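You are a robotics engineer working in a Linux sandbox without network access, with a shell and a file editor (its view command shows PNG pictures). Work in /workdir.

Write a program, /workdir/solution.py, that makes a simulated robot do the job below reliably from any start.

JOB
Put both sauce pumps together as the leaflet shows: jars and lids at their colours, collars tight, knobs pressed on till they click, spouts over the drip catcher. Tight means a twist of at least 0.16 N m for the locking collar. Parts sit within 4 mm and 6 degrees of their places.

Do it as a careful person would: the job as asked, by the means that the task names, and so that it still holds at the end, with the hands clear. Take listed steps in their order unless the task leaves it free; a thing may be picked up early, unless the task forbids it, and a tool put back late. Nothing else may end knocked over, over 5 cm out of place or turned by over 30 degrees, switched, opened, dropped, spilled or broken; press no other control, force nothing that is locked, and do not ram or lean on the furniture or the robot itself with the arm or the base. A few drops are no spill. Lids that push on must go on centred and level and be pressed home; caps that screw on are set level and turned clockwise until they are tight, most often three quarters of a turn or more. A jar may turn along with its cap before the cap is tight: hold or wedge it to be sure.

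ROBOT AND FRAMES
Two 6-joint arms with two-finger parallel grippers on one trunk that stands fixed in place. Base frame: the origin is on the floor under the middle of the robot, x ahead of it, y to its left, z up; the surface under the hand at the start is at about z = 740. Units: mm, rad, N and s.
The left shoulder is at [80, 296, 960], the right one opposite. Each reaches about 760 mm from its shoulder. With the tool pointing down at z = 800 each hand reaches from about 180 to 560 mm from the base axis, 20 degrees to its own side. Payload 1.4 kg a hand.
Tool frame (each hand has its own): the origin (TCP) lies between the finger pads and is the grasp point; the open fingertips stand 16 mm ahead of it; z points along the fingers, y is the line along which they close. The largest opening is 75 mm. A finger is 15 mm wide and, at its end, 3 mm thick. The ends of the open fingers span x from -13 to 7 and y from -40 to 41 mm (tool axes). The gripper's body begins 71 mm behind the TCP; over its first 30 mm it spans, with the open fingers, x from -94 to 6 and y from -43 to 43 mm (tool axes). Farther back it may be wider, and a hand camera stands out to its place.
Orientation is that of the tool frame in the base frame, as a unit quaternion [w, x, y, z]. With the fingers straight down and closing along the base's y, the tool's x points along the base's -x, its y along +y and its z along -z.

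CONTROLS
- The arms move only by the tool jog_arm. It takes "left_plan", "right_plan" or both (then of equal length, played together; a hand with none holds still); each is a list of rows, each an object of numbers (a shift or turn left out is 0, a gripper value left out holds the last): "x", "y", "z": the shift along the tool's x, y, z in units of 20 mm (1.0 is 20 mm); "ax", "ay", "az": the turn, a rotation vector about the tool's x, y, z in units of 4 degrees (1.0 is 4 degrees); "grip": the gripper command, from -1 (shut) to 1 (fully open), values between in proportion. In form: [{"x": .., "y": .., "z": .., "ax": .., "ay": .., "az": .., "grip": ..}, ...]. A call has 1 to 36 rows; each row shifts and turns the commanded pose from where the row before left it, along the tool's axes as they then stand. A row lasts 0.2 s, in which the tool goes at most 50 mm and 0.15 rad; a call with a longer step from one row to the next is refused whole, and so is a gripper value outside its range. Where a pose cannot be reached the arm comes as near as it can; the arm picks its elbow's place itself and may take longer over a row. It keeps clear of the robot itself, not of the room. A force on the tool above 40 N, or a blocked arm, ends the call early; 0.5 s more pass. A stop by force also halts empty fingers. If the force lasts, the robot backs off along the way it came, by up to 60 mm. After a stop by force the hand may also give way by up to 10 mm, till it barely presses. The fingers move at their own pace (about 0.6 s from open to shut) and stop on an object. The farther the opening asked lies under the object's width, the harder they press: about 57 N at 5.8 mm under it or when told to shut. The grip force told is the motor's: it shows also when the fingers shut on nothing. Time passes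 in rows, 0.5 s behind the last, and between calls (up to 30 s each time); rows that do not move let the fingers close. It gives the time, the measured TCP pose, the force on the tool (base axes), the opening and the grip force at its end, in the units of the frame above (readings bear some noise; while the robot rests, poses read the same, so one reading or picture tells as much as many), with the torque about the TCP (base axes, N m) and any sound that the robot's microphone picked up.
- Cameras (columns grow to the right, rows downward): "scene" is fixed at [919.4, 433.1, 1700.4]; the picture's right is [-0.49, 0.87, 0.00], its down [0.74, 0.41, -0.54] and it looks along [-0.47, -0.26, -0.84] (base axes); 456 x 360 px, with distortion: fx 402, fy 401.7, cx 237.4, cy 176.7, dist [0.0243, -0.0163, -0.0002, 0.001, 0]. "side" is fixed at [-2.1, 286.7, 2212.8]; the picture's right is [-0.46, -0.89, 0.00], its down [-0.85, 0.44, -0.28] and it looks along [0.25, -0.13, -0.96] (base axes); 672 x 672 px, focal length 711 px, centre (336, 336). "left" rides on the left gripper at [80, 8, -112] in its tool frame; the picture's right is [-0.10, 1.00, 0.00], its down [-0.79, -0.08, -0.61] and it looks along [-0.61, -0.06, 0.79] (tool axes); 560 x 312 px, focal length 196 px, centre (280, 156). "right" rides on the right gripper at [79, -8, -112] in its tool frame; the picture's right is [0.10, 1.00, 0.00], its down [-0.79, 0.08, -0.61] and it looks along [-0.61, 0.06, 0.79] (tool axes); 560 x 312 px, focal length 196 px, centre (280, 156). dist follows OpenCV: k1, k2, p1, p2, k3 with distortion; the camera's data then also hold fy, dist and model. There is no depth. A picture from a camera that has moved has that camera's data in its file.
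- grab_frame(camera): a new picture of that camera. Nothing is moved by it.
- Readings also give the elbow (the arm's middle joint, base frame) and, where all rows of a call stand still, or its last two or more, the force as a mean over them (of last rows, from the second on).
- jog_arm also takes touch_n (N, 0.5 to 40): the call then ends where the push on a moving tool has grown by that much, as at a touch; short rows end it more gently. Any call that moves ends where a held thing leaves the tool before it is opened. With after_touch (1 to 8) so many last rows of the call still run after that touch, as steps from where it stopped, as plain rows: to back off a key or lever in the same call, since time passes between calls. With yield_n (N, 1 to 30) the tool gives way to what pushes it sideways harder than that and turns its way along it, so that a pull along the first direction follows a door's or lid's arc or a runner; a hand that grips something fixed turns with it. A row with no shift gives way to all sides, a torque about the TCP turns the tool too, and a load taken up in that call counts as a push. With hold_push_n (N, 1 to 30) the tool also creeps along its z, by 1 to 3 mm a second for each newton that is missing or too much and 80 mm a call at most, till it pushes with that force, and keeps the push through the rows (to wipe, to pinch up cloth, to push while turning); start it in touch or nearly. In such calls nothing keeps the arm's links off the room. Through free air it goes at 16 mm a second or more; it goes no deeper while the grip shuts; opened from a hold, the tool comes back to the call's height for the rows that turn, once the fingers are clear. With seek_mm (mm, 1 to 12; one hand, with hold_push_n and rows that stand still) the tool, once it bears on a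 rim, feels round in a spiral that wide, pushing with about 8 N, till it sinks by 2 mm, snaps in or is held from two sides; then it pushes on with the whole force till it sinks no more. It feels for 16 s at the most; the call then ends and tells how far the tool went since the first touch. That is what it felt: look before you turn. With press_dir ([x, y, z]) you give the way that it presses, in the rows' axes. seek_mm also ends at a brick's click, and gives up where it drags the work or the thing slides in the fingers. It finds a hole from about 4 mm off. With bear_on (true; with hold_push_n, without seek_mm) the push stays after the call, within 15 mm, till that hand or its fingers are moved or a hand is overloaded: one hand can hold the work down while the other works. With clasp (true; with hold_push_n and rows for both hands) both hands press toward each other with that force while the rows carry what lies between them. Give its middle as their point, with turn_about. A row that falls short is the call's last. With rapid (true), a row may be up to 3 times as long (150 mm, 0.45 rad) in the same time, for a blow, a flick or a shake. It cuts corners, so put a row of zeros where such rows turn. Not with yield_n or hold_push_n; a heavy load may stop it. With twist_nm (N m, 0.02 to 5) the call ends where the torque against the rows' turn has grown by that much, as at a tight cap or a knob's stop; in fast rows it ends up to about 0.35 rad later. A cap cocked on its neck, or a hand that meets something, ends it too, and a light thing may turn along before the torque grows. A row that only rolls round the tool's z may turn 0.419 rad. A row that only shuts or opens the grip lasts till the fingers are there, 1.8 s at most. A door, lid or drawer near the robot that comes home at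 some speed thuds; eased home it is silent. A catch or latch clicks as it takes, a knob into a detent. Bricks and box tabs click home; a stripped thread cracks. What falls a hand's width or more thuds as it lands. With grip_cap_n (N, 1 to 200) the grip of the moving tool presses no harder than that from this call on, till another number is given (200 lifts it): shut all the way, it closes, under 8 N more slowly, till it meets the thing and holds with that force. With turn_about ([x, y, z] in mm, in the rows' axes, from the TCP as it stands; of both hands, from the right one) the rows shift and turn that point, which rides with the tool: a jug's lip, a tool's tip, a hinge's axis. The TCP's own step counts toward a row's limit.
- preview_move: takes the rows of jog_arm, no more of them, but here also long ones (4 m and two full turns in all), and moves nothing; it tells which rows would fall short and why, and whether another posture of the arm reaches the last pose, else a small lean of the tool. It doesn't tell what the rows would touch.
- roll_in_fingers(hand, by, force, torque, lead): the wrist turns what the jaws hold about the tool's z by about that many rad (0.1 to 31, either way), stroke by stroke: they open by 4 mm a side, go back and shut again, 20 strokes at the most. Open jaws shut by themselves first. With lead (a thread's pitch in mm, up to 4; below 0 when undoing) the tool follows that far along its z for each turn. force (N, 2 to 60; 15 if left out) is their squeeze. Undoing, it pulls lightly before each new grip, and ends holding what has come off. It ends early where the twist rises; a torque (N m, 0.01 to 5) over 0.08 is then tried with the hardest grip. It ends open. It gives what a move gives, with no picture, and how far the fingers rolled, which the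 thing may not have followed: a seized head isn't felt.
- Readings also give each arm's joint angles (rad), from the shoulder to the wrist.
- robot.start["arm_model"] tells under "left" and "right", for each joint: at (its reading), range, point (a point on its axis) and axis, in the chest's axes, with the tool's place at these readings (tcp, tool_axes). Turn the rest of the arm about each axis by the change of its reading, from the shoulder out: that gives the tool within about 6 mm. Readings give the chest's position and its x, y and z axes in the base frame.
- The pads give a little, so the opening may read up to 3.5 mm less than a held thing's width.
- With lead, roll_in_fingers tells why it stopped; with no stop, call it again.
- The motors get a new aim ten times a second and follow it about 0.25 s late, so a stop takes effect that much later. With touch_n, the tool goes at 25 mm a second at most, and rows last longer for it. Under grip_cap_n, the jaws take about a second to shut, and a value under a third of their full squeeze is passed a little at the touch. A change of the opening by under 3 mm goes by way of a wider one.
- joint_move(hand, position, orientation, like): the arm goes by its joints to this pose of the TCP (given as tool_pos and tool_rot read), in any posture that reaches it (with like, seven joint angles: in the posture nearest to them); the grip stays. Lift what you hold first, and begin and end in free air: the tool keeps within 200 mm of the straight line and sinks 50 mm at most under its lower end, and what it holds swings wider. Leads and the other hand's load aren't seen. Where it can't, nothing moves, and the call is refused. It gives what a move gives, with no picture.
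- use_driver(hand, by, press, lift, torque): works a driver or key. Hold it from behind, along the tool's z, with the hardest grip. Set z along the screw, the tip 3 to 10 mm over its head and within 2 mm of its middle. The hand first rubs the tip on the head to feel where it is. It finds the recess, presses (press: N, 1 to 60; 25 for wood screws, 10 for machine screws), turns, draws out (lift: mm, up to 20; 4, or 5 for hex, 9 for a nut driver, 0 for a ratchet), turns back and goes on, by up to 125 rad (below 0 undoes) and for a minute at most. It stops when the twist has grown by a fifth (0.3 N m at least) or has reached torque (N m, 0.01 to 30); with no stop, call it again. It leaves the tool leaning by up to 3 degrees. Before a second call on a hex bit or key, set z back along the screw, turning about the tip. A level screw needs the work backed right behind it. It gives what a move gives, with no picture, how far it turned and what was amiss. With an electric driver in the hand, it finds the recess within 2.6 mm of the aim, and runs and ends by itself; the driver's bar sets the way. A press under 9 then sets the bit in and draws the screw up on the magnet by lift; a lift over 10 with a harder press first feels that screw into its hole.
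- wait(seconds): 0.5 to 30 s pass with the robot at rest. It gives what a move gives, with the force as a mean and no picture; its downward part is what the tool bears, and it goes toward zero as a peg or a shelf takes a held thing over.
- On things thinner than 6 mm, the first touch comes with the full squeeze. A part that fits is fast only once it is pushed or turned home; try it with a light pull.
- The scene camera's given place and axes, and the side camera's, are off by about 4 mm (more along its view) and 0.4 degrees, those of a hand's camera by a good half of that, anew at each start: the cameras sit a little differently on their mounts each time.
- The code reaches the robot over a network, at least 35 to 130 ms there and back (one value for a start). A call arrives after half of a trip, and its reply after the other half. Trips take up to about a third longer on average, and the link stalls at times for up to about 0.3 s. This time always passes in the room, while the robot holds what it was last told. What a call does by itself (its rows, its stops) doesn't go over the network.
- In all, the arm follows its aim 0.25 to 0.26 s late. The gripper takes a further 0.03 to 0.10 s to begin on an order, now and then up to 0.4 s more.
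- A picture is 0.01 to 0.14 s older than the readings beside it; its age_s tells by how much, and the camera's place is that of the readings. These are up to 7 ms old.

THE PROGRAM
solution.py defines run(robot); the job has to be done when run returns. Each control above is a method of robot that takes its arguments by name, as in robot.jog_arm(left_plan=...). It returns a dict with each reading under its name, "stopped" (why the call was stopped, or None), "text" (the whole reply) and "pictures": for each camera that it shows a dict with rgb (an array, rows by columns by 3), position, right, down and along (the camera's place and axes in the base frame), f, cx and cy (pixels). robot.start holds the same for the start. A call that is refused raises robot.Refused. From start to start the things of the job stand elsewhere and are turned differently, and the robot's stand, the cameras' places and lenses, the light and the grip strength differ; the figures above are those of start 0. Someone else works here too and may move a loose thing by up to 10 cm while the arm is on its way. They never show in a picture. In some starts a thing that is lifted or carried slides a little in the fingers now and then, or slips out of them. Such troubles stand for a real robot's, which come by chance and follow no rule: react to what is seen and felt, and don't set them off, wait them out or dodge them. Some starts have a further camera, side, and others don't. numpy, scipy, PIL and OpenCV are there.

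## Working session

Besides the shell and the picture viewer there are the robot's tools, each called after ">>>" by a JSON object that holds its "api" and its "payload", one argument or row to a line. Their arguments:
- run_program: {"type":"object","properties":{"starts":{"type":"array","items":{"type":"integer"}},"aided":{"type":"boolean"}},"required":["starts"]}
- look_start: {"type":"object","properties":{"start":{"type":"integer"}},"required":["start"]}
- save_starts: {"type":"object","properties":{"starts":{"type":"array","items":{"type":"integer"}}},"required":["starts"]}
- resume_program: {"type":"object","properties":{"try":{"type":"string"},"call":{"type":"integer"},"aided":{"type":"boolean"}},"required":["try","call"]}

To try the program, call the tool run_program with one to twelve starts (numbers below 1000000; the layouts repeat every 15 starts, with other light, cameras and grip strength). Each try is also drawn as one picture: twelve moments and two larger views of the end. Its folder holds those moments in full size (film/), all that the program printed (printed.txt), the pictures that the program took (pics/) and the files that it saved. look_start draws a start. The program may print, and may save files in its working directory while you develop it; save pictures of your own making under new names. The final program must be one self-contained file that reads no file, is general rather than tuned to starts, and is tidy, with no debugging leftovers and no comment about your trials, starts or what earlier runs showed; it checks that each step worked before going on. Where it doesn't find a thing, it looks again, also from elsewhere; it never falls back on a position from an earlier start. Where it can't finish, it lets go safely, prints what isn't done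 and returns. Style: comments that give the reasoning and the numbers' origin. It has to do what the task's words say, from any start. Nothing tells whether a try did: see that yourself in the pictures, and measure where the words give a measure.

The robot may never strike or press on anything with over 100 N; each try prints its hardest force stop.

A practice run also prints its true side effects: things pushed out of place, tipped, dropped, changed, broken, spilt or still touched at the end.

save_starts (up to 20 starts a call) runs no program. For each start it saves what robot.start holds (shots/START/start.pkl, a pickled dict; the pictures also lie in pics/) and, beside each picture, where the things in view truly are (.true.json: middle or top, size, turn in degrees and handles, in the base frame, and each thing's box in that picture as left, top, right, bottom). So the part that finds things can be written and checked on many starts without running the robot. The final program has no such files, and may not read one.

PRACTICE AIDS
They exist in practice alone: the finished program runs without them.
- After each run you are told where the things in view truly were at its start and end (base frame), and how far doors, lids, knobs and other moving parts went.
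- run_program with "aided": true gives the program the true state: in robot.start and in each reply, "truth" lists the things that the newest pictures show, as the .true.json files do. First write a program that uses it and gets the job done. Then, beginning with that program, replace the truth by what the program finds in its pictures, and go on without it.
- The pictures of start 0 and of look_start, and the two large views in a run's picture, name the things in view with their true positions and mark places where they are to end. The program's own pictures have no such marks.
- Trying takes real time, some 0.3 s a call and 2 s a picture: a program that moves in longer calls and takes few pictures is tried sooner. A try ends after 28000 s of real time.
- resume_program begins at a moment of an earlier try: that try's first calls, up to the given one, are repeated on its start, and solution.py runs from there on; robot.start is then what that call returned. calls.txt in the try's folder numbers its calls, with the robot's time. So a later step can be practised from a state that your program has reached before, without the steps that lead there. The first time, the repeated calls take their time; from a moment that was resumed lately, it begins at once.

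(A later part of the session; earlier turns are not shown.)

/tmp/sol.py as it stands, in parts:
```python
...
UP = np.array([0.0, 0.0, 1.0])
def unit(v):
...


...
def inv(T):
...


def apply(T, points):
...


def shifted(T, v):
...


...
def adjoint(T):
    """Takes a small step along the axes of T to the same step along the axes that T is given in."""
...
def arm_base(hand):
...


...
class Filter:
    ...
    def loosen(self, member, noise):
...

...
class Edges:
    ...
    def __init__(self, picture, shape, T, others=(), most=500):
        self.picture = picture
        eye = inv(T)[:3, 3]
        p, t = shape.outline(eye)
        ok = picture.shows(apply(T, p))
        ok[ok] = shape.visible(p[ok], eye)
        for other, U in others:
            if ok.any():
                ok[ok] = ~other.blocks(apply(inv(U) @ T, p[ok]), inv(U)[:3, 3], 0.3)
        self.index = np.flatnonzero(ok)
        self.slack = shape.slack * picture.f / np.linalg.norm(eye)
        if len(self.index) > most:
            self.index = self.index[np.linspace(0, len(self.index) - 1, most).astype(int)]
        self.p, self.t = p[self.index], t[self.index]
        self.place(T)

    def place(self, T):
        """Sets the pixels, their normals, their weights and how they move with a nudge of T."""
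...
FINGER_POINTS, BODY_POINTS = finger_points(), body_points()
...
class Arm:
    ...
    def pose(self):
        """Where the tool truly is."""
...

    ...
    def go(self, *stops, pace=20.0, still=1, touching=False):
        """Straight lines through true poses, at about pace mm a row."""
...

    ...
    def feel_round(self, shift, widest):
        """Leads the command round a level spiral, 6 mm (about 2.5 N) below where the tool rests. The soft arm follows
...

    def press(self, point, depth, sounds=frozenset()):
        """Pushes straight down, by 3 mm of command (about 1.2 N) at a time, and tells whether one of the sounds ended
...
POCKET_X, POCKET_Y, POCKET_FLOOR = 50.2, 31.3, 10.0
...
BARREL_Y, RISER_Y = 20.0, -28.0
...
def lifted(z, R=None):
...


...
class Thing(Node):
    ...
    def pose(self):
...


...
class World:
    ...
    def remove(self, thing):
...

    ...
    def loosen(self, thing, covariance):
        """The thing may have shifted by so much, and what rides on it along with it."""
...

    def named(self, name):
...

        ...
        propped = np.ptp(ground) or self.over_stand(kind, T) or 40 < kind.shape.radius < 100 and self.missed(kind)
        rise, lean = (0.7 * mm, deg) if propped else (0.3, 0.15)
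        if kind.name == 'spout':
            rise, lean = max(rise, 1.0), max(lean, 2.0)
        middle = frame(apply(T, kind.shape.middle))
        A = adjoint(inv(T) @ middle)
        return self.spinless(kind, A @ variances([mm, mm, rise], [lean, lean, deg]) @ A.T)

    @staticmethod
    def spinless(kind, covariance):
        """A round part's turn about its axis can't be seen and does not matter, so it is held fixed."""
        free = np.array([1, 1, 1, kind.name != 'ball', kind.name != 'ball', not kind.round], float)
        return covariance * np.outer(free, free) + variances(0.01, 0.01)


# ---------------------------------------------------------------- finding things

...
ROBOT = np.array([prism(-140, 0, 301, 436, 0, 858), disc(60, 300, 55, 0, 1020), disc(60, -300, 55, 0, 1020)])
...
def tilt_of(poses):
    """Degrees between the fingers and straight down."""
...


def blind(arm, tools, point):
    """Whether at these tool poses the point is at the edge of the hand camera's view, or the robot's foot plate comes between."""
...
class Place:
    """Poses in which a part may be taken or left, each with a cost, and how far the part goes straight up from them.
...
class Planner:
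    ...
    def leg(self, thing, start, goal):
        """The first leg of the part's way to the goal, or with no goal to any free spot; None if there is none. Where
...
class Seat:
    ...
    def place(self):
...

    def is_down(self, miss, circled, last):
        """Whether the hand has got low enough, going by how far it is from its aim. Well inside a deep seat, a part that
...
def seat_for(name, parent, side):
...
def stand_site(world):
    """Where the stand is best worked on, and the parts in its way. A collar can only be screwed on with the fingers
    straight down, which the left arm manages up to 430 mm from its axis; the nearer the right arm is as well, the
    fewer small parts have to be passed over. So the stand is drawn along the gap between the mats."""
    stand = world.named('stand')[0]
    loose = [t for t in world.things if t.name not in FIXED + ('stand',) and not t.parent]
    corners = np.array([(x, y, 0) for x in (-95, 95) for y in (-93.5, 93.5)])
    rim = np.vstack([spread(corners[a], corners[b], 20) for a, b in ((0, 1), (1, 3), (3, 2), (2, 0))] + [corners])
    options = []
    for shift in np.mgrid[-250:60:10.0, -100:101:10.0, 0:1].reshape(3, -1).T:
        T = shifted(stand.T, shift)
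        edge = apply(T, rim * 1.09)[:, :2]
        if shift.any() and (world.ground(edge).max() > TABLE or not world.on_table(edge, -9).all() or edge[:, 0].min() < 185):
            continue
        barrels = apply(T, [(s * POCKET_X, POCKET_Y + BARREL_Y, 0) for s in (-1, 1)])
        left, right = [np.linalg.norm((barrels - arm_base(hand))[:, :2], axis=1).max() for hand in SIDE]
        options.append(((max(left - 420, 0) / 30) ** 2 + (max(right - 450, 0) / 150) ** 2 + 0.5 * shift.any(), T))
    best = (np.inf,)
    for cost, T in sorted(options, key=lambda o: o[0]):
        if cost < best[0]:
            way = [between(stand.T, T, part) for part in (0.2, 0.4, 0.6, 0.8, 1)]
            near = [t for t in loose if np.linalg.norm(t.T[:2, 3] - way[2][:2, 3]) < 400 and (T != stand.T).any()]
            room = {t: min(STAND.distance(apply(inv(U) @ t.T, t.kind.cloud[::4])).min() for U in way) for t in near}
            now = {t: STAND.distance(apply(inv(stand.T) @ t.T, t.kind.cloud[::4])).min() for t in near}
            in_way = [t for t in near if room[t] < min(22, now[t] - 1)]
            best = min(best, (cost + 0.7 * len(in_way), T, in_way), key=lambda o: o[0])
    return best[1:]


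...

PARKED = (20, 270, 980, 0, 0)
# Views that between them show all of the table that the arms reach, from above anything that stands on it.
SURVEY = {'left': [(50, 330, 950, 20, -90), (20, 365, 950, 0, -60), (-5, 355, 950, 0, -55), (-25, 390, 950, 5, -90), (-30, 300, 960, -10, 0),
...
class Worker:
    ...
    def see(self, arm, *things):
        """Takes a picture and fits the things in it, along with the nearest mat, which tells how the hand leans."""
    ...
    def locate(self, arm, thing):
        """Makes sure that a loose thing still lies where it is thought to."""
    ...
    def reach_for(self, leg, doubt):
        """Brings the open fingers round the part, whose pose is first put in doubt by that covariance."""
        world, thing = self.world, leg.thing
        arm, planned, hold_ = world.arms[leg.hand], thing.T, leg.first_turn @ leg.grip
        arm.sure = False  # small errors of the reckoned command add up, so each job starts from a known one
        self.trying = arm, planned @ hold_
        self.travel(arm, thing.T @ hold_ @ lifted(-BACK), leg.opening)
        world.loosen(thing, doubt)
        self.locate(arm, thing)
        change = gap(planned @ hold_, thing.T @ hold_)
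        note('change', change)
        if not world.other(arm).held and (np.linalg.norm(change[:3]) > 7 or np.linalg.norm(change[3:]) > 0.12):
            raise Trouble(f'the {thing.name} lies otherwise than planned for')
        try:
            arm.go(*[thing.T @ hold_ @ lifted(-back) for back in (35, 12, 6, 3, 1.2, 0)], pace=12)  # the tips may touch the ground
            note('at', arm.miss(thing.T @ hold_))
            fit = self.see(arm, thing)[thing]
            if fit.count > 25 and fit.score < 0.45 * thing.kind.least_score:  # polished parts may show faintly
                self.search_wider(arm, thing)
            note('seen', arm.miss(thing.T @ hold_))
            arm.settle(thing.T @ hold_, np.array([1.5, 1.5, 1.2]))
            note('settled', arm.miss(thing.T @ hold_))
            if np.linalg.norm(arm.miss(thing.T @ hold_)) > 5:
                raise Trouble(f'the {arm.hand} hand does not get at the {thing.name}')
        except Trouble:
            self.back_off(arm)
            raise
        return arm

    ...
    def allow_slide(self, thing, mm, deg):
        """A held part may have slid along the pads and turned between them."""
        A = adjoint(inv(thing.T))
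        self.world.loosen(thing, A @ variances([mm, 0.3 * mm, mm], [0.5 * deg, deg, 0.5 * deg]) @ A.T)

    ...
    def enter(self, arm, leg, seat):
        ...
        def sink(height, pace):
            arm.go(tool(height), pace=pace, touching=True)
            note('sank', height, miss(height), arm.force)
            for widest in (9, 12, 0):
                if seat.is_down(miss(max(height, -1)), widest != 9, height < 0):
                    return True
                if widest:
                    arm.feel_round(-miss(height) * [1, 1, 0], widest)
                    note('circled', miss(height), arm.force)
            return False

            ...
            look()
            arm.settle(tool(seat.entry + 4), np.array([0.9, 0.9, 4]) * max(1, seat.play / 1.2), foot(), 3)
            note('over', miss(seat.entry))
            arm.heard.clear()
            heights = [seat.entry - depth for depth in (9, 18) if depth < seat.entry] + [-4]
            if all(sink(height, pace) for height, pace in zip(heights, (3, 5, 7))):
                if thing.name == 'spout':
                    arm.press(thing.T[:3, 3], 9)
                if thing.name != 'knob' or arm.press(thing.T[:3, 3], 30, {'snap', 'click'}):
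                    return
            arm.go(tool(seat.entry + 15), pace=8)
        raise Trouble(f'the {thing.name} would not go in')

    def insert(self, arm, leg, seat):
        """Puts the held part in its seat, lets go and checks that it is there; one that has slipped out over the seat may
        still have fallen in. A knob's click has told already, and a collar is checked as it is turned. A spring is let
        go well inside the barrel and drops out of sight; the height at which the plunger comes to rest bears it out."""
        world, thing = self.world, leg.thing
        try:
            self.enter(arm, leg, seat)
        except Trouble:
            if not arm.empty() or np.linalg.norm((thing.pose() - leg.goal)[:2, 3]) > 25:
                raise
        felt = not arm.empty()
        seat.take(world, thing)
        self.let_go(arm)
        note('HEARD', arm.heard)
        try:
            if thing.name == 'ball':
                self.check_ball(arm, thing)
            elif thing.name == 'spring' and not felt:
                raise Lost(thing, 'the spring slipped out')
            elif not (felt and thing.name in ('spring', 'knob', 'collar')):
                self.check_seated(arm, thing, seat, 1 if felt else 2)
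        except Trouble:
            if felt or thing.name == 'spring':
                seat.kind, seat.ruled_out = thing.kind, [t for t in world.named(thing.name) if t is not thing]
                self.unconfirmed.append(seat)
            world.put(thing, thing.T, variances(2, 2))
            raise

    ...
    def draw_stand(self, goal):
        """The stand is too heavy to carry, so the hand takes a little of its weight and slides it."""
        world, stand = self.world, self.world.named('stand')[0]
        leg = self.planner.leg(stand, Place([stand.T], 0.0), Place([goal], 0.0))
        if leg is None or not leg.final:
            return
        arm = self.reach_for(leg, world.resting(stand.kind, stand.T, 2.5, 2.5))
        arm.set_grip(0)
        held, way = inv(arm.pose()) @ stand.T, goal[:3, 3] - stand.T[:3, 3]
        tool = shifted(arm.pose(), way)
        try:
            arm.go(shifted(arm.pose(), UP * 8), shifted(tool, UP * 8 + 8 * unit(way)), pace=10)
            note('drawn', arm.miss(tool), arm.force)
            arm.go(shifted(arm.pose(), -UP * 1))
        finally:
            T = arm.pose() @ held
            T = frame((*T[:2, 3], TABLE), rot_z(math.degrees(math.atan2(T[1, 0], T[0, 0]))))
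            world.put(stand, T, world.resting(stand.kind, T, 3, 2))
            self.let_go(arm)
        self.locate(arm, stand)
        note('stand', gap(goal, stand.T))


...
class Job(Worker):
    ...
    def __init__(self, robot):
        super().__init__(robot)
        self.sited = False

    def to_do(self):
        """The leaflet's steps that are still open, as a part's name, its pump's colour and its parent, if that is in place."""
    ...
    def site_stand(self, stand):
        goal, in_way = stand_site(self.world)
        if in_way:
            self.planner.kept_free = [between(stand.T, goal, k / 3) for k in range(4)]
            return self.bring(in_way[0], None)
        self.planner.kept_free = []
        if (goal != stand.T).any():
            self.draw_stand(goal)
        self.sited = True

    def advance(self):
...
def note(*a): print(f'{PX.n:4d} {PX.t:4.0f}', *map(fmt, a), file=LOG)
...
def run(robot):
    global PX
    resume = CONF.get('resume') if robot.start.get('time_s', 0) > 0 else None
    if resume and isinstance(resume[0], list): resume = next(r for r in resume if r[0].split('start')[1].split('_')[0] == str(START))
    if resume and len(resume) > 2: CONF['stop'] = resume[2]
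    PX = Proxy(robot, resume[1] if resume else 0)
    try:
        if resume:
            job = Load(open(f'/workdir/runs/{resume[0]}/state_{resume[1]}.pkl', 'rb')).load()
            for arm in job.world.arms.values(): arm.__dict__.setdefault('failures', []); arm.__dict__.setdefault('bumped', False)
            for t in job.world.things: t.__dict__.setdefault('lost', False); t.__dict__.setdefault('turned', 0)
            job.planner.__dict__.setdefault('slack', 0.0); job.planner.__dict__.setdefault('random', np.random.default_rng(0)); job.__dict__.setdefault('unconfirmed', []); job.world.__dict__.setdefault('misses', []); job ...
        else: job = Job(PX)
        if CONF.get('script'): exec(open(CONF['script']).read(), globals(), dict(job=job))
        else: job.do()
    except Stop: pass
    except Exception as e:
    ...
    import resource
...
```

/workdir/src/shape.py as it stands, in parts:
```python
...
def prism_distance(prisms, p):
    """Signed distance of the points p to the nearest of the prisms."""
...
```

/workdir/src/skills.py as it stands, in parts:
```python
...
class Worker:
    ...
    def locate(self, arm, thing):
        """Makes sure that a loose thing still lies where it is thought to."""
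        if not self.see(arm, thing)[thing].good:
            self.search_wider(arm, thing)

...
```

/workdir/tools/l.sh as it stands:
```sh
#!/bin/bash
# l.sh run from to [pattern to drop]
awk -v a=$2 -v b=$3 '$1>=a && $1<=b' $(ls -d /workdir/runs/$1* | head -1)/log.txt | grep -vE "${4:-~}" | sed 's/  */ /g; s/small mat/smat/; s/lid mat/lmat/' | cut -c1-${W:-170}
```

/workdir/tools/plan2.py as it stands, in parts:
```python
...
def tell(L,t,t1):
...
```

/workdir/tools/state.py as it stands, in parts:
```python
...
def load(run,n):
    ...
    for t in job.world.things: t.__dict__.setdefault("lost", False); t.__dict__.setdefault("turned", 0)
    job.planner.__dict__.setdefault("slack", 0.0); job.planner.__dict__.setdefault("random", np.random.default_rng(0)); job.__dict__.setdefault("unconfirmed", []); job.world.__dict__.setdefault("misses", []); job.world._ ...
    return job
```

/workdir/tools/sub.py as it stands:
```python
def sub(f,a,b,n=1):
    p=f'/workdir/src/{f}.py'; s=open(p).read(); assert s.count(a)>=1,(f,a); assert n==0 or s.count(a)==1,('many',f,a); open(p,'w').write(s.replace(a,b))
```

```bash
cd /workdir; for f in runs/0[23]*/log.txt; do awk -v f=$f '/LEG/{p=$4; n=0; c=0; t=0; arm=($0~/ left /)?"L":"R"} /in hand/{ih=$0; sub(/.*\]\[/,"",ih)} /over /{n=0;t++} /circled/{c++} /press/{n++} /<<.*(snap|click)/{print arm, "try",t,"press",n,"circ",c, ih} /knob would not/{print arm,"FAIL",ih}' $f; done | sort | awk '{printf "%s | ", $0} END{print ""}'; W=170 bash tools/l.sh 038_start31 690 722 | cut -c1-170 | grep -v press | tail -22;  W=170 bash tools/l.sh 038_start37 40 46; grep FOUND runs/038_start37/log.txt | tail -1 | grep -o 'stand([^ ]*'
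```

```text
L try 1 press 0 circ 0  0.2  0.7 -0.4] | L try 1 press 0 circ 0  0.2 -0.6  0.2] | L try 1 press 0 circ 0 -0.   2.2  0.2] | L try 1 press 0 circ 0 -0.1  3.4  0.2] | L try 1 press 0 circ 0 -0.2  2.6  0.2] | L try 1 press 0 circ 0 -0.3  0.9 -0.2] | L try 1 press 0 circ 0 0.1 1.6 0.1] | L try 1 press 0 circ 0 0.1 2.3 0. ] | L try 1 press 0 circ 0 0.2 3.9 0.3] | R FAIL  0.  -3.5 -0.2] | R FAIL  8.  -0.3 -3.5] | R FAIL -0.1 -1.7  0.1] | R try 0 press 0 circ 0 0.3 3.4 0. ] | R try 1 press 0 circ 0  0.   2.  -0.3] | R try 1 press 0 circ 0  0.   2.5 -0. ] | R try 1 press 0 circ 0  0.   2.9 -0.4] | R try 1 press 0 circ 0  0.2  1.7 -0.1] | R try 1 press 0 circ 0  0.3  3.1 -0.1] | R try 1 press 0 circ 0 -0.   2.  -0.1] | R try 1 press 0 circ 0 -0.   2.7 -0.1] | R try 1 press 0 circ 0 -0.1  1.5 -0.1] | R try 1 press 0 circ 0 -0.1 -0.  -0.3] | R try 1 press 0 circ 0 -0.2  1.3  0.1] | R try 1 press 0 circ 0 -0.2  1.4  0.2] | R try 1 press 0 circ 0 -0.3  2.2  0.1] | R try 1 press 0 circ 0 -0.3  2.6 -0.1] | R try 1 press 0 circ 0 -0.3  2.9  0.1] | R try 1 press 0 circ 0 0.1 1.5 0.2] | R try 1 press 0 circ 0 0.5 0.5 0.6] | R try 1 press 0 circ 1  8.  -0.3 -3.5] | R try 1 press 1 circ 0  0.   2.6 -0.4] | R try 1 press 1 circ 0  0.   3.1 -0.1] | R try 1 press 1 circ 0 -0.1  1.7 -0.1] | R try 3 press 0 circ 0  0.8  3.  -0.1] | R try 3 press 0 circ 0 0.2 5.8 0.2] | R try 3 press 0 circ 4 -0.  -2.3 -0.3] | 
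 696 1180 over [0.2 0.3 3.8]
 697 1182 sank 2 [ 7.2 7.5 12.8] [2.1 1.7 4.9]
 698 1190 circled [ 3.5 0.1 13.8] [-0.3 -0.2 0.5]
 699 1198 circled [ 4.5 0.6 15.5] [-1.3 -1.2 0.2]
 702 1201 fit smat:0.00/0! stand:0.48/33/s0.5 body:0.00/0! yellow jar:0.00/0! yellow lid:0.78/64/s0.4 plunger:0.61/54/s0.2 collar:0.68/126/s0.9 knob:0.50/70/s0.3
 703 1202 over [ 0.4 -0.2 4.1]
 704 1204 sank 2 [ 5.8 5.8 12.9] [-0.1 0.8 3.5]
 705 1212 circled [ 5.9 -1.4 15.7] [-1.2 -0.9 -0.1]
 706 1220 circled [ 3.3 -0.6 16.9] [ 0.3 -0.8 0.1]
 709 1222 fit smat:0.00/0! stand:0.53/41/s0.7 body:0.90/12/s0.7! yellow jar:0.00/0! yellow lid:0.73/73/s1.2 plunger:0.70/51/s0.6 collar:0.69/122/s0.3 knob:0.53/70/s0.4
 709 1222 over [-0.2 -0.2 3.2]
 710 1225 sank 2 [1.4 3.7 9. ] [1.9 3.2 1.7]
 711 1232 << jog_arm {'heard': 'snap'}
 711 1232 circled [-0.6 -4. 4.5] [-2.5 -3.4 -1.2]
 712 1234 sank -4 [-0.9 -0.3 7.1] [-4.5 -5.8 1. ]
 715 1238 HEARD {'snap'}
 715 1238 MARK 17 cpu 79
 715 1238 LEG spout [ 608.5 -208.8 757.6] right False True 6.10 10.80
 718 1246 fit smat:0.58/324/s1.6 spout:0.04/346/s0.6!
 719 1246 fit smat:0.58/323/s0.5 spout:0.05/344/s1.7!
 719 1246 TROUBLE the spout was lost from sight
 719 1246 MARK 17 cpu 84
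 40 55 FOUND in 19 missing [] loose redjar(376,384)t0 yellowjar(415,550)t0 redlid(313,261)t0 yellowlid(456,255)t0 stand(431,69)t0 catcher(246,413)t2 body(498,414)t0 body(
 40 55 MARK 0 cpu 27
 44 79 fit smat:0.58/318/s1.4 stand:0.16/456/s2.4!
 45 79 fit smat:0.59/324/s0.4 stand:0.17/457/s1.0!
 45 79 TROUBLE the stand was lost from sight
 45 79 MARK 0 cpu 27
stand(374,71)t0
```

```bash
cd /workdir/tools; python3 - <<'EOF'
from sub import sub
# knob
sub('skills', '''        """A held part may have slid along the pads and turned between them."""
        A = adjoint(inv(thing.T))''', '''        """A held part may have slid along the pads and turned between them. A knob's tilt is hard to see, but it offers
        no lever to be turned by, so its small turns are taken to be smaller still."""
        A, deg = adjoint(inv(thing.T)), deg / 3 if thing.name == 'knob' and deg < 5 else deg''')
sub('skills', "if seat.is_down(miss(max(height, -1)), widest != 9, height < 0):", "if seat.is_down(miss(max(height, -1)), widest != 9, height < 0) or thing.name == 'knob' and arm.heard & CLICKS:")
sub('skills', '''                if thing.name != 'knob' or arm.press(thing.T[:3, 3], 30, {'snap', 'click'}):
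                    return
''', '''                if thing.name != 'knob' or self.click_on(arm):
                    return
''')
sub('skills', '''    def insert(self, arm, leg, seat):''', '''    @staticmethod
    def click_on(arm):
        """Presses the knob till it clicks, and tells whether it has. One that binds on its rod is rocked by circling."""
        if not arm.press(arm.held.T[:3, 3], 21, CLICKS):
            arm.feel_round(np.zeros(3), 9)
        return arm.heard & CLICKS or arm.press(arm.held.T[:3, 3], 30, CLICKS)

    def insert(self, arm, leg, seat):''')
sub('skills', "PARKED = (20, 270, 980, 0, 0)\n", "CLICKS = {'snap', 'click'}\nPARKED = (20, 270, 980, 0, 0)\n")
# stand
sub('skills', '''            arm.go(shifted(arm.pose(), UP * 8), shifted(tool, UP * 8 + 8 * unit(way)), pace=10)
            note('drawn', arm.miss(tool), arm.force)
            arm.go(shifted(arm.pose(), -UP * 1))
''', '''            # The soft arm trails its command by some 30 mm under this load; what is missing is added to its lead.
            lead = 12 * unit(way)
            arm.go(shifted(arm.pose(), UP * 8), shifted(tool, UP * 8 + lead), pace=10, touching=True)
            for _ in range(3):
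                miss = arm.miss(tool) * [1, 1, 0]
                note('drawn', miss, arm.force)
                if np.linalg.norm(miss) < 5 or np.linalg.norm(lead - miss) > 65:
                    break
                lead = lead - miss
                arm.go(shifted(tool, UP * 8 + lead), pace=10, still=2, touching=True)
            arm.go(shifted(arm.pose(), -UP * 1), touching=True)
''')
sub('job', '''        if (goal != stand.T).any():
            self.draw_stand(goal)
        self.sited = True
''', '''        self.sited = (goal == stand.T).all() or self.draws == 3
        if not self.sited:
            self.draws += 1
            self.draw_stand(goal)
''')
sub('job', "        self.sited = False\n", "        self.sited, self.draws = False, 0\n")
sub('seats', "options.append(((max(left - 420, 0) / 30) ** 2 +", "options.append(((max(left - 420, 0) / 30) ** 2 + 3 * (left > 446) +")
sub('seats', "manages up to 430 mm from its axis;", "manages up to 455 mm from its axis;")
# robot cull
sub('plan', '''            if ok.any():
                ends = np.array([tools[ok]] * 3)''', '''            if ok.any() and pose[0, 3] < 330:
                p = np.einsum('nij,mj->nmi', tools[ok][:, :3, :3], BODY_POINTS[::7, :3]) + tools[ok][:, None, :3, 3]
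                ok[ok] = (prism_distance(ROBOT, p.reshape(-1, 3)).reshape(len(p), -1) - 0.65 * BODY_POINTS[::7, 3]).min(1) > -planner.slack
            if ok.any():
                ends = np.array([tools[ok]] * 3)''')
# blind at hover
sub('skills', '''        world.loosen(thing, doubt)
        self.locate(arm, thing)
        change =''', '''        world.loosen(thing, doubt)
        if blind(arm, arm.pose(), apply(thing.T, thing.shape.middle)):  # from nearer, the camera may see past the robot
            arm.go(thing.T @ hold_ @ lifted(-25), pace=12)
        self.locate(arm, thing)
        change =''')
sub('skills', "for back in (35, 12, 6, 3, 1.2, 0)]", "for back in (24, 12, 6, 3, 1.2, 0)]")
sub('dev', "job.__dict__.setdefault('unconfirmed', []);", "job.__dict__.setdefault('unconfirmed', []); job.__dict__.setdefault('draws', 0);")
EOF
sed -i 's/job.__dict__.setdefault("unconfirmed", \[\]);/job.__dict__.setdefault("unconfirmed", []); job.__dict__.setdefault("draws", 0);/' state.py
grep -n "def prism_distance" -A14 ../src/shape.py
cat > /tmp/n5.py <<'EOF'
import sys; sys.path.insert(0,'/workdir/tools')
from state import *
J=load('038_start43',278); P=J.planner; w=J.world
name,colour,parent=J.to_do()[0]; seat=seat_for(name,parent,-1)
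for t in w.named('ball'):
    t0=time.time(); L=P.leg(t,Place([t.T],t.rise),seat.place())
    if L:
        T=t.T@L.first_turn@L.grip; a=w.arms[L.hand]
        print(L.hand,L.final,L.cost,P.slack,tilt_of(T),T[:3,0],T[:3,2],[bool(blind(a,T@lifted(-b),t.T[:3,3])) for b in (55,25,0)],time.time()-t0)
    else: print(None,time.time()-t0)
EOF
python3 /tmp/n5.py
```

```text
14:def prism_distance(prisms, p):
15-    """Signed distance of the points p to the nearest of the prisms."""
16-    x, y, hx, hy, z0, z1, r = prisms.T[:, :, None]
17-    dx, dy = np.abs(p[:, 0] - x) - (hx - r), np.abs(p[:, 1] - y) - (hy - r)
18-    side = np.hypot(np.maximum(dx, 0), np.maximum(dy, 0)) + np.minimum(np.maximum(dx, dy), 0) - r
19-    dz = np.maximum(z0 - p[:, 2], p[:, 2] - z1)
20-    return (np.hypot(np.maximum(side, 0), np.maximum(dz, 0)) + np.minimum(np.maximum(side, dz), 0)).min(0)
21-
22-
23-def bar_distance(p, a, b, radius):
24-    a, b = np.asarray(a, float), np.asarray(b, float)
25-    t = np.clip((p - a) @ (b - a) / max((b - a) @ (b - a), 1e-9), 0, 1)
26-    return np.linalg.norm(p - a - t[:, None] * (b - a), axis=1) - radius
27-
28-
left True 0.15024211741401813 0.0 0.0003116028193025375 [-0.9 -0.3 -0. ] [ 0.  0. -1.] [False, False, False] 0.7773339748382568
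left True 4.950225353240967 0.0 8.181768258126416 [-1.   0.   0.1] [-0.1  0.  -1. ] [True, True, True] 4.010515928268433
```

```bash
cd /workdir/tools; python3 - <<'EOF'
from sub import sub
sub('skills', '''        if blind(arm, arm.pose(), apply(thing.T, thing.shape.middle)):  # from nearer, the camera may see past the robot
            arm.go(thing.T @ hold_ @ lifted(-25), pace=12)
''', '')
sub('skills', "for back in (24, 12, 6, 3, 1.2, 0)]", "for back in (35, 12, 6, 3, 1.2, 0)]")
sub('skills', '''        """Makes sure that a loose thing still lies where it is thought to."""
        if not self.see(arm, thing)[thing].good:
''', '''        """Makes sure that a loose thing still lies where it is thought to. Where the robot hides it, the grip has to tell."""
        if not self.see(arm, thing)[thing].good and not blind(arm, arm.pose(), apply(thing.T, thing.shape.middle)):
''')
EOF
cd ..; cat src/find.py
```

```text
# ---------------------------------------------------------------- finding things

def silhouette(picture, kind, T, grow):
    """The pixels that a part at T (in the picture's frame) covers, and so many mm round them."""
    mask = np.zeros(picture.covered.shape, np.uint8)
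    p = apply(T, kind.cloud)
    p = p[p[:, 2] > 40]
    uv = np.rint(picture.project(p)).astype(int)
    inside = (uv >= 0).all(1) & (uv < [picture.width, picture.height]).all(1)
    size = np.ceil((kind.step / 2 + grow) * picture.f / p[:, 2]).astype(int)
    for n in np.unique(size[inside]):
        dots = np.zeros_like(mask)
        dots[tuple(uv[inside & (size == n)].T[::-1])] = 1
        mask |= cv2.dilate(dots, cv2.getStructuringElement(cv2.MORPH_ELLIPSE, (2 * n + 1, 2 * n + 1)))
    return mask > 0


class Finder:
    """Finds parts in the pictures that the world holds. Tints, summed over all pictures on a map of the table, propose
    places; there the parts' edges are fitted in several pictures at once. What is found is masked out."""

    CELL = 4.0

    def __init__(self, world, low=(120, -620), high=(850, 850)):
        self.world, self.pictures = world, list(world.pictures)
        self.cells = np.stack(np.meshgrid(*[np.arange(a, b, self.CELL) for a, b in zip(low, high)], indexing='ij'), -1)
        self.explained = {picture: picture.covered.copy() for picture in self.pictures}

    def heat(self, tint, height, size):
        """How much of the tint the pictures show at that height over each cell, on average over size mm."""
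        xy = self.cells.reshape(-1, 2)
        points = np.column_stack([xy, self.world.ground(xy) + height])
        total, weight = np.zeros((2, len(xy)))
        for picture in self.pictures:
            p = apply(inv(picture.T), points)
            at = np.flatnonzero(picture.shows(p))
            u, v = np.rint(picture.project(p[at])).astype(int).T
            w = ~self.explained[picture][v, u] * (300 / np.linalg.norm(p[at], axis=1)) ** 3
            total[at] += w * picture.tint(tint)[v, u]
            weight[at] += w
        total, weight = [cv2.GaussianBlur(a.reshape(self.cells.shape[:2]), (0, 0), size / self.CELL) for a in (total, weight)]
        return total / (weight + 0.25)

    def explain(self, thing):
        for picture in self.pictures:
            T = self.world.in_camera(picture, thing)
            if thing.kind.tint == 'green':  # things lie on the mats, so only their edges are accounted for
                lines, edges = np.zeros(picture.covered.shape + (2,), np.uint8), Edges(picture, thing.shape, T, most=9999)
                u, v = np.rint(edges.uv).astype(int).T
                lines[v, u, (np.abs(edges.p[:, :2]).max(1) > 149).astype(int)] = 1
                holders, border = cv2.dilate(lines, np.ones((7, 7))).transpose(2, 0, 1) > 0
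                self.explained[picture] |= holders | border & picture.straight()  # a ball may lie right on the border
            else:
                self.explained[picture] |= silhouette(picture, thing.kind, T, 2.0)

    def views(self, shape, T, most):
        """The nearest pictures that show a shape at T unhidden, as a fit takes them."""
        probes = apply(T, shape.middle + 0.3 * (shape.high - shape.low) * np.vstack([np.eye(3), -np.eye(3)]))
        ranked = []
        for picture in self.pictures:
            C = inv(picture.T)
            p = apply(C, probes)
            ok = picture.shows(p)
            if ok.sum() >= 3:
                u, v = np.rint(picture.project(p[ok])).astype(int).T
                ranked.append((((~self.explained[picture][v, u]).sum() + 1) / np.linalg.norm(p.mean(0)) ** 2, picture, C))
        ranked.sort(key=lambda r: -r[0])
        return [(picture, C, self.world.in_the_way(picture, shape, C @ T)) for _, picture, C in ranked[:most]]

    def scan(self, kind, rest, period, spot, reach):
        """The best few poses of a part that rests in that way within reach of the spot, by a coarse match of edges."""
        shape, found = kind.shape, []
        base = frame((*spot, self.world.ground(spot[None])[0]))
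        views = self.views(shape, base @ rest, 3)
        stride = 30 if shape.radius < 100 else 15
        shifts = np.linspace(-reach, reach, 2 * min(10, math.ceil(reach / 2.5)) + 1)
        grid = np.stack(np.meshgrid(shifts, shifts, np.radians([-stride / 3, 0, stride / 3] if period else [0])), -1).reshape(-1, 3)
        moves = np.zeros((len(grid), 6))
        moves[:, [0, 1, 5]] = grid
        for yaw in range(0, period or 1, stride):
            U = frame(R=rot_z(yaw)) @ rest
            edges = [e for picture, C, others in views for e in cues(picture, shape, C @ base @ U, others, 70)]
            if edges:
                worth = agreement(edges, moves @ adjoint(inv(U)).T, 1.4 if shape.radius < 35 else 2.8)
                found.append((worth.max(), nudge(base, moves[worth.argmax()]) @ U))
        return [T for _, T in sorted(found, key=lambda f: -f[0])[:2]]

    def settle(self, kind, T):
        """Fits a part from a rough resting pose."""
        T = self.world.grounded(kind, T)
        return Fit(self.views(kind.shape, T, 4), kind.shape, T, self.world.resting(kind, T, 4.0, 7.0), 700)

    def adopt(self, kind, T):
        """Adds a part to the world, and lets every picture have its say on it."""
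        thing = self.world.add(kind, T, self.world.resting(kind, T, 3.0, 3.0))
        for picture in self.pictures:
            self.world.study(picture, [thing])
        self.explain(thing)
        if kind.name == 'spout' and tilt_of(T) > 135:
            thing.rise += 18  # out of its holder

    def find_mats(self):
        """The two green mats come first: they are large enough to be fitted while the arms' errors are still unknown.
        Each is the square that covers the most green; the one with the small parts' holders is on the right."""
        green, side = np.minimum(self.heat('green', MAT, 4) * 2, 1).astype(np.float32), round(300 / self.CELL)
        found = []
        for _ in range(2):
            best = (0,)
            for yaw in range(-20, 21, 2):
                turn = cv2.getRotationMatrix2D((side * 0.7, side * 0.7), -yaw, 1)
                turn[:, 2] += turn[:, :2] @ [side * 0.2, side * 0.2]
                square = cv2.warpAffine(np.ones((side, side), np.float32), turn, (round(side * 1.4) | 1,) * 2)
                covered = cv2.filter2D(green, -1, square, borderType=cv2.BORDER_CONSTANT)
                at = np.unravel_index(covered.argmax(), covered.shape)
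                best = max(best, (covered[at], *self.cells[at], -yaw))
            if best[0] < 0.2 * side ** 2:
                return
            found.append(frame((*best[1:3], TABLE), rot_z(best[3] - 90)))
            green[np.abs(self.cells - best[1:3]).max(-1) < 190] = 0
        for name, T in zip(('small mat', 'lid mat'), sorted(found, key=lambda T: T[1, 3])):
            self.world.add(KINDS[name], T, variances([15, 15, 0.2], [0.05, 0.05, 4]))
        # The pictures that show most of a mat go first, and narrow down where the others have to search.
        pairs = [(picture, mat) for picture in self.pictures for mat in self.world.mats()]
        for _ in range(2):
            shown = {(p, m): Edges(p, m.shape, self.world.in_camera(p, m), most=9999).weight.sum() for p, m in pairs}
            pairs = [(p, m) for p, m in sorted(pairs, key=shown.get, reverse=True)
                     if shown[p, m] > 80 and not self.world.study(p, [m])[m].good]
        for mat in self.world.mats():
            self.explain(mat)

    def plausible(self, kind, fit):
        """Whether a fit shows enough edges, has the part's tint, and takes up no room that another thing has."""
        if fit.score < kind.least_score:
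            return False
        cloud = apply(fit.T, kind.cloud[::3])
        if any((t.shape.distance(apply(inv(t.T), cloud)) < 1).mean() > 0.15 for t in self.world.things
               if t.kind.tint != 'green' and kind.name != 'stand'):
            return False
        shares = []
        for picture, C, _ in fit.views:
            mask = silhouette(picture, kind, C @ fit.T, -1.0) & ~self.explained[picture]
            shares.append((picture.tint(kind.tint)[mask].sum(), mask.sum()))
        tinted, whole = np.sum(shares, 0)
        trace('      tint', round(tinted / max(whole, 1), 2))
        return tinted > (0.15 if kind.name in ('leaflet', 'stand', 'body') else 0.4) * max(whole, 20)

    def best(self, kind, poses):
        """The best plausible fit from those rough poses, as a list of one or none."""
        fits = sorted((self.settle(kind, T) for T in poses), key=lambda fit: -fit.score)
        trace('   ', kind.name, [(*apply(f.T, kind.shape.middle)[:2].round().astype(int).tolist(), round(180 - tilt_of(f.T)), round(f.score, 2)) for f in fits[:4]])
        return next(([fit] for fit in fits if self.plausible(kind, fit)), [])

    def best_near(self, kind, rests, spot, reach):
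        return self.best(kind, [T for rest, period in rests for T in
                                self.scan(kind, shifted(rest, -apply(rest, kind.shape.middle) * [1, 1, 0]), period, spot, reach)])

    def missing(self, kind):
        return len(self.world.named(kind.name)) < kind.count

    def candidates(self, kind, rests):
        """Fits at the most promising places: in the kind's holders, and where its tint stands alone and is not accounted for."""
        for x, y in kind.holders if rests is kind.rests else ():
            spot = apply(self.world.mats()[0].T, (x, y, 0))[:2]
            yield from self.best(kind, self.scan(kind, LEVEL, 0 if kind.round else 360, spot, 2.5))
        size, untried, known = kind.shape.radius * 0.35, self.world.on_table(self.cells, 6), None
        for leaflet in self.world.named('leaflet'):  # nothing can be fetched from under it or behind it
            across, behind = ((self.cells - leaflet.T[:2, 3]) @ np.array([leaflet.T[:2, 0], unit(leaflet.T[:2, 1])]).T).transpose(2, 0, 1)
            untried &= (np.abs(across) > 225) | (behind < -68)
        for _ in range((24 if kind.shape.radius < 30 else 12) if rests else 0):
            if known != len(self.world.things):
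                known, heat = len(self.world.things), self.heat(kind.tint, np.clip(apply(rests[0][0], kind.shape.middle)[2], 8, 50), size)
                heat -= 0.7 * cv2.GaussianBlur(heat, (0, 0), (2 * size + 20) / self.CELL)
            if (heat * untried).max() > 0.08:
                spot = self.cells[np.unravel_index((heat * untried).argmax(), heat.shape)]
                trace(spot, round((heat * untried).max(), 2))
                untried &= np.linalg.norm(self.cells - spot, axis=-1) > max(1.5 * size, 20)
                yield from self.best_near(kind, rests, spot, min(0.55 * kind.shape.radius + 4, 60))

    def find(self, kind):
        """Looks for the missing parts of a kind: as they usually rest, and then as they may have fallen. A clear fit
        is taken at once, a weak one only if no other spot has a better."""
        def trust(fit):
            return fit.score - 0.15 * self.world.missed(kind, fit.T)

        def take(fit):
            if self.missing(kind) and self.plausible(kind, fit):
                if fit.score < 0.55 or kind.round:  # it may lie another way up
                    fit = max([fit] + self.best_near(kind, likely, apply(fit.T, kind.shape.middle)[:2], 12), key=trust)
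                self.adopt(kind, fit.T)

        weak, likely = [], kind.rests + (kind.falls if self.world.missed(kind) else [])
        for rests in (kind.rests, kind.falls):
            for fit in self.candidates(kind, rests) if self.missing(kind) else ():
                weak.append(fit)
                if trust(fit) > kind.least_score + 0.12:
                    take(weak.pop())
                if not self.missing(kind):
                    return
            for fit in sorted(weak, key=trust, reverse=True):
                if rests is kind.falls or trust(fit) > kind.least_score + 0.05:
                    take(fit)

    def marks(self, T):
        """How much the colour marks of a stand at T show red on the left and yellow on the right, less the opposite."""
        patch = np.array([(x, -30.6, z) for x in range(26, 75, 6) for z in (37, 40, 43)])
        seen = []
        for side in (-1, 1):
            shown = []
            for picture in self.pictures:
                C = inv(picture.T) @ T
                p = apply(C, patch * [side, 1, 1])
                if inv(C)[1, 3] < -30 - 0.2 * inv(C)[2, 3] and picture.shows(p).all():
                    u, v = np.rint(picture.project(p)).astype(int).T
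                    shown.append(side * (picture.tint('yellow') - picture.tint('red'))[v, u].mean())
            seen.append(max(shown, key=abs, default=0))
        return sum(seen) / 2

    def find_stand(self):
        """The stand is too smooth to show on the map, so the gap between the mats is searched, and then farther out.
        Its pockets look the same from both ends, but only its front has the colour marks."""
        kind, middle, fits = KINDS['stand'], np.mean([mat.T[:2, 3] for mat in self.world.mats()], 0), []
        for aside in (0, -110, 110):
            for ahead in (-100, 10, 120):
                poses = self.scan(kind, LEVEL, 360, middle + [ahead, aside], 60)
                for fit in self.best(kind, poses):
                    fits += [fit] + self.best(kind, [fit.T @ frame((0, 2 * POCKET_Y, 0), rot_z(180))])
            trace('marks', [(round(f.score, 2), round(self.marks(f.T), 2)) for f in fits])
            fits = [fit for fit in fits if abs(self.marks(fit.T)) > 0.12]
            if fits:
                fit = max(fits, key=lambda fit: fit.score)
                self.world.red_side = -np.sign(self.marks(fit.T))
                return fit
        return None

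    def review(self):
        """Fits the things that are known already, and forgets the loose ones that the pictures no longer show."""
        world = self.world
        for thing in [t for t in world.things if t.lost]:
            world.remove(thing)
        for thing in sorted(world.things, key=lambda t: (t.kind.tint != 'green', -t.shape.radius)):
            if thing.name not in FIXED and not thing.parent:
                fit = self.settle(thing.kind, thing.T)
                trace('review', thing.name, fit.score, fit.count)
                if fit.count and fit.score < thing.kind.least_score + 0.04:
                    if len(world.family(thing)) == 1:
                        world.remove(thing)
                        continue
                    fit = self.find_stand() or fit
                world.move(thing, fit.T, world.resting(thing.kind, fit.T, 2.0, 2.0))
            for picture in self.pictures:
                world.study(picture, [thing])
            self.explain(thing)

    def find_all(self):
        """The kinds are looked for from the plainest to the faintest, so that no part is taken for a smaller one."""
        world = self.world
        if world.mats():
            self.review()
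        else:
            self.find_mats()
        if not world.mats():
            raise Trouble('the mats are not to be seen')
        for picture in self.pictures:
            rays = picture.rays(np.dstack(np.mgrid[:picture.height, :picture.width][::-1])) @ picture.T[:3, :3].T
            floor = picture.T[:2, 3] + rays[..., :2] * (TABLE - picture.T[2, 3]) / np.minimum(rays[..., 2:], -1e-3)
            self.explained[picture] |= ~world.on_table(floor, 5)
        for kind in KINDS.values():
            if kind.name == 'leaflet' and self.missing(kind):  # it stands behind the gap between the mats
                for fit in self.best_near(kind, kind.rests, np.mean([mat.T[:2, 3] for mat in world.mats()], 0) + [240, 0], 60):
                    self.adopt(kind, fit.T)
            if kind.name == 'stand' and self.missing(kind):
                for fit in filter(None, [self.find_stand()]):
                    self.adopt(kind, fit.T)
            if kind.name not in FIXED + ('stand',):
                self.find(kind)
```

```bash
cd /workdir; W=200 bash tools/l.sh 038_start35 276 336 | cut -c1-200 | head -70;  W=150 bash tools/l.sh 038_start39 430 535 | grep -E "turned|tighten|LEG|<<"; W=150 bash tools/l.sh 038_start37 238 258; W=190 bash tools/l.sh 038_start37 640 660
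```

```text
 276 405 HEARD set()
 276 405 MARK 10 cpu 49
 276 405 LEG spring [ 571.7 -246.1 770.1] right True False 1.20 20.20
 280 412 fit smat:0.66/339/s1.9 spring:0.51/95/s0.8
 280 412 change [-1.7 0.5 0.8][ 0. -0. -0.]
 281 414 at [ 1.9 -1.6 0.8]
 282 414 fit smat:0.61/279/s1.2 spring:0.47/95/s1.2
 282 414 seen [ 2.1 -1.1 0.8]
 283 416 settled [ 0.8 0.2 -0.4]
 284 417 width 19.20 20.20 59.20
 286 418 fit smat:0.63/272/s1.0 spring:0.50/57/s0.3
 286 418 in hand [-0.1 -0. 0.8][ 0.1 0.1 -0.1]
 288 422 fit smat:0.54/23/s0.8 stand:0.67/148/s1.7 body:0.78/133/s0.8 yellow jar:0.75/26/s0.4 yellow lid:0.69/223/s1.3 spring:0.70/57/s0.4
 290 423 fit smat:0.62/30/s1.1 stand:0.65/205/s1.4 body:0.76/111/s0.4 yellow jar:0.63/11/s0.2! yellow lid:0.69/234/s0.9 spring:0.66/57/s0.4
 293 427 over [-0.2 -1.1 3.1]
 294 429 sank 9.50 [0.4 0.5 8.1] [2.3 1.6 1.7]
 295 436 circled [3.2 0.5 9.1] [2.6 1.1 0.5]
 296 444 circled [ 5.5 -1.2 8.5] [4.1 1. 2. ]
 299 447 fit smat:0.56/27/s0.3 stand:0.66/187/s1.0 body:0.71/112/s1.1 yellow jar:0.64/11/s0.2! yellow lid:0.75/184/s3.1 spring:0.65/57/s0.3
 302 450 over [-0.7 -1.3 0.4]
 303 452 sank 9.50 [0.5 0.1 5.1] [4.3 4.2 0. ]
 304 460 circled [ 6.2 -1.9 8.7] [1.1 1. 2.2]
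 305 468 circled [ 3.6 -0.6 9. ] [3.4 1.9 2. ]
 308 470 fit smat:0.49/34/s1.8 stand:0.57/228/s1.0 body:0.75/108/s0.6 yellow jar:0.53/17/s0.8! yellow lid:0.63/246/s2.1 spring:0.64/57/s0.1
 309 472 over [-0.5 -0.1 4.4]
 310 473 sank 9.50 [1.1 1.2 8.2] [-1.9 -1.4 4.4]
 311 481 circled [4.1 0.6 8. ] [3. 1.4 2.9]
 312 489 circled [ 3.5 -0.1 5.8] [2.9 1.7 1.2]
 315 492 fit smat:0.54/39/s0.9 stand:0.54/192/s1.7 body:0.75/108/s1.2 yellow jar:0.70/11/s0.4! yellow lid:0.68/226/s1.4 spring:0.69/57/s0.3
 318 495 over [ 0.6 -0.6 3.8]
 319 497 sank 9.50 [1.9 0.3 7.9] [4.1 3.7 2.6]
 320 505 circled [ 4.9 -0.1 8.6] [3.6 1.6 2.6]
 321 513 circled [ 7.1 -1.5 8.9] [5.3 2. 2. ]
 324 515 fit smat:0.47/44/s0.8 stand:0.57/257/s1.6 body:0.71/105/s0.6 yellow jar:0.69/11/s0.6! yellow lid:0.70/247/s0.7 spring:0.62/57/s0.1
 326 518 over [0.2 0.7 3.7]
 327 520 sank 9.50 [1.2 0.7 8.2] [2.5 3. 6.7]
 328 528 circled [ 6.8 -2.2 8.7] [2.5 0.8 3. ]
 329 535 circled [ 5.5 -0.6 8.8] [2.4 1.2 1.6]
 330 537 TROUBLE the spring would not go in
 330 537 MARK 10 cpu 52
 333 543 down [1.4 0.8 0.5]
 336 546 fit smat:0.53/347/s2.6 spring:0.64/95/s1.9
 336 546 LEG spring [ 387.8 -184. 770.4] right True False 1.10 20.20
 430 670 tighten 0.01 0.80 34.50
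 431 671 tighten 0.14 0.78 34.40
 432 672 tighten 0.30 0.77 34.80
 433 673 tighten 0.35 0.75 34.70
 434 674 tighten 0.28 0.73 34.80
 435 674 tighten 0.32 0.72 35.70
 436 675 tighten 0.34 0.69 35.50
 437 676 tighten 0.32 0.67 33.90
 438 677 tighten 0.33 0.64 35.50
 439 678 tighten 0.38 0.62 35.60
 440 679 tighten 0.59 0.62 35.20
 440 679 turned 1084 0.59 40.00 [-4. 1.1 -0.5]
 442 682 LEG collar [ 345.9 -419.7 740.6] right False False 2.20 39.60
 458 702 LEG collar [ 328.9 -105.4 747.9] left True False 0.70 39.60
 485 752 turned 198 0.06 39.80 [ 2.1 -3.2 0.7]
 491 772 turned 396 0.09 39.20 [ 3.8 -4.6 1.5]
 496 790 turned 593 0.09 40.00 [ 2.9 -2.9 1.8]
 501 809 turned 791 0.06 39.20 [ 3.3 -3. 1.9]
 506 827 turned 989 0.06 40.00 [ 2.2 -3.4 0.2]
 512 843 << jog_arm {'stopped': 'stopped in row 15 (left hand): the torque grew by the amount asked'}
 513 844 tighten 0.00 -0.05 35.10
 514 845 tighten 0.12 -0.06 35.20
 515 846 tighten 0.26 -0.06 34.60
 516 847 tighten 0.29 -0.08 34.80
 517 848 tighten 0.31 -0.10 34.50
 518 848 tighten 0.31 -0.12 34.70
 519 849 tighten 0.35 -0.15 34.80
 520 850 tighten 0.33 -0.17 34.40
 521 851 tighten 0.36 -0.19 35.20
 522 852 tighten 0.32 -0.21 35.10
 523 853 tighten 0.26 -0.24 33.50
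 524 854 tighten 0.34 -0.26 32.10
 524 854 turned 1087 0.34 39.20 [-0.6 -0.5 0.2]
 530 863 << jog_arm {'stopped': 'stopped in row 2 (left hand): the torque grew by the amount asked'}
 531 864 tighten 0.06 1.31 32.60
 532 865 tighten 0.05 1.29 33.10
 533 866 tighten 0.02 1.27 32.70
 534 867 tighten 0.20 1.26 32.30
 535 868 tighten 0.34 1.25 32.50
 238 348 over [-0.2 1.1 5.2]
 239 350 sank 13 [-0.2 0.2 -0.3] [-0.4 -0.1 0.8]
 240 351 sank 4 [-0.7 0.7 -0.7] [-1. 0. 0.4]
 241 352 sank -4 [-0.3 -0.2 4.9] [ 0.5 -0.1 3.9]
 243 355 HEARD set()
 244 355 fit smat:0.56/430/s1.6 stand:0.67/361/s1.1 body:0.73/140/s1.3 yellow jar:0.57/4/s0.1! yellow lid:0.77/199/s0.6
 244 355 SITS 0.77 198.63 [ 0. -0.1 -0.9][ 0.7 -0.3 -0.1]
 244 355 MARK 7 cpu 48
 244 355 LEG ball [495. -61.4 747.3] right True False 1.00 13.80
 248 364 fit smat:0.58/194/s1.4 ball:0.50/48/s0.2
 248 364 change [0.4 0.2 0.1][ 0. -0. 0.]
 249 367 at [1.4 0.4 6. ]
 250 367 fit smat:0.55/152/s1.0 ball:0.49/45/s0.8
 250 367 seen [1.7 0.4 7.1]
 254 372 settled [1.7 0.5 6.7]
 255 373 TROUBLE the right hand does not get at the ball
 255 373 MARK 7 cpu 50
 255 373 LEG ball [495. -61.8 746.4] left True False 1.30 13.80
 641 1009 HEARD {'snap'}
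 641 1009 MARK 17 cpu 79
 641 1009 LEG spout [ 556.8 -343.7 754.4] right False True 4.30 10.80
 644 1013 fit smat:0.51/163/s2.2 spout:0.50/351/s1.3
 644 1013 change [-1.3 1.3 2.1][-1.5 1. 0.6]
 645 1015 at [2.4 0.6 3.8]
 646 1015 fit smat:0.47/136/s2.5 spout:0.51/342/s0.9
 646 1015 seen [2.2 1.2 3.9]
 650 1020 settled [3.4 0.7 1.1]
 651 1021 width 9.70 10.80 54.60
 653 1022 fit smat:0.51/134/s0.7 spout:0.49/314/s2.6
 653 1022 in hand [-1.5 -0.1 0.1][-0.2 -0.1 1.9]
 655 1026 fit smat:0.66/45/s0.4 spout:0.45/276/s1.1
 658 1034 fit smat:0.39/454/s2.3 spout:0.28/251/s2.0!
 659 1034 fit smat:0.43/456/s0.6 spout:0.45/243/s1.5
 659 1034 TROUBLE the spout was not passed over: the spout was lost from sight
 659 1034 MARK 17 cpu 81
```

```bash
cd /workdir; for d in runs/038*; do echo $d $(stat -c %y $d/state_40.pkl $d/log.txt | cut -c12-19) $(tail -1 $d/log.txt); done; nproc; ./build.py calls=1250 minutes=36 trace=0; cd tools; cat > /tmp/n6.py <<'EOF'
import sys; sys.path.insert(0,'/workdir/tools')
from state import *
for run in ('038_start35','038_start34','038_start33','038_start39','038_start31'):
    J=load(run,40); st=J.world.named('stand')[0]
    for k in range(3):
        goal,way=stand_site(J.world)
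        b=apply(goal,[(s*POCKET_X,POCKET_Y+BARREL_Y,0) for s in (-1,1)])
        print(run,st.T[:2,3],goal[:2,3],[t.name for t in way],np.linalg.norm((b-arm_base('left'))[:,:2],axis=1).max().round())
        for t in way: J.world.remove(t)
        if (goal==st.T).all(): break
        st.T=shifted(goal,[4,-3,0])
EOF
python3 /tmp/n6.py
```

```text
runs/038_start31 10:56:42 11:21:30 839 1438 END cpu 106 MB 387
runs/038_start33 10:56:33 11:32:30 1096 1860 END cpu 303 MB 386
runs/038_start34 10:56:04 11:23:26 883 1432 END cpu 109 MB 500
runs/038_start35 10:56:08 11:21:01 852 1422 END cpu 219 MB 387
runs/038_start37 10:56:15 11:17:52 750 1163 END cpu 90 MB 387
runs/038_start38 10:57:00 11:18:12 686 1180 END cpu 120 MB 402
runs/038_start39 10:56:46 11:16:25 682 1102 END cpu 109 MB 609
runs/038_start43 10:56:48 11:18:35 536 1002 END cpu 643 MB 393
2
2922 lines
038_start35 [501.4  82.6] [401.4 102.6] [] 463.0
038_start35 [405.4  99.6] [405.4  99.6] [] 468.0
038_start34 [516.5  51.2] [396.5  81.2] [] 473.0
038_start34 [400.5  78.2] [400.5  88.2] [] 472.0
038_start34 [404.5  85.2] [404.5  85.2] [] 477.0
038_start33 [479.4 111. ] [349.4 101. ] ['spring', 'spring', 'ball'] 421.0
038_start33 [353.4  98. ] [353.4  98. ] [] 426.0
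038_start39 [382.4  62.6] [352.4 102.6] [] 424.0
038_start39 [356.4  99.6] [356.4  99.6] [] 429.0
038_start31 [560.5 173.2] [400.5 163.2] ['spring', 'ball'] 435.0
038_start31 [404.5 160.2] [404.5 160.2] [] 439.0
```

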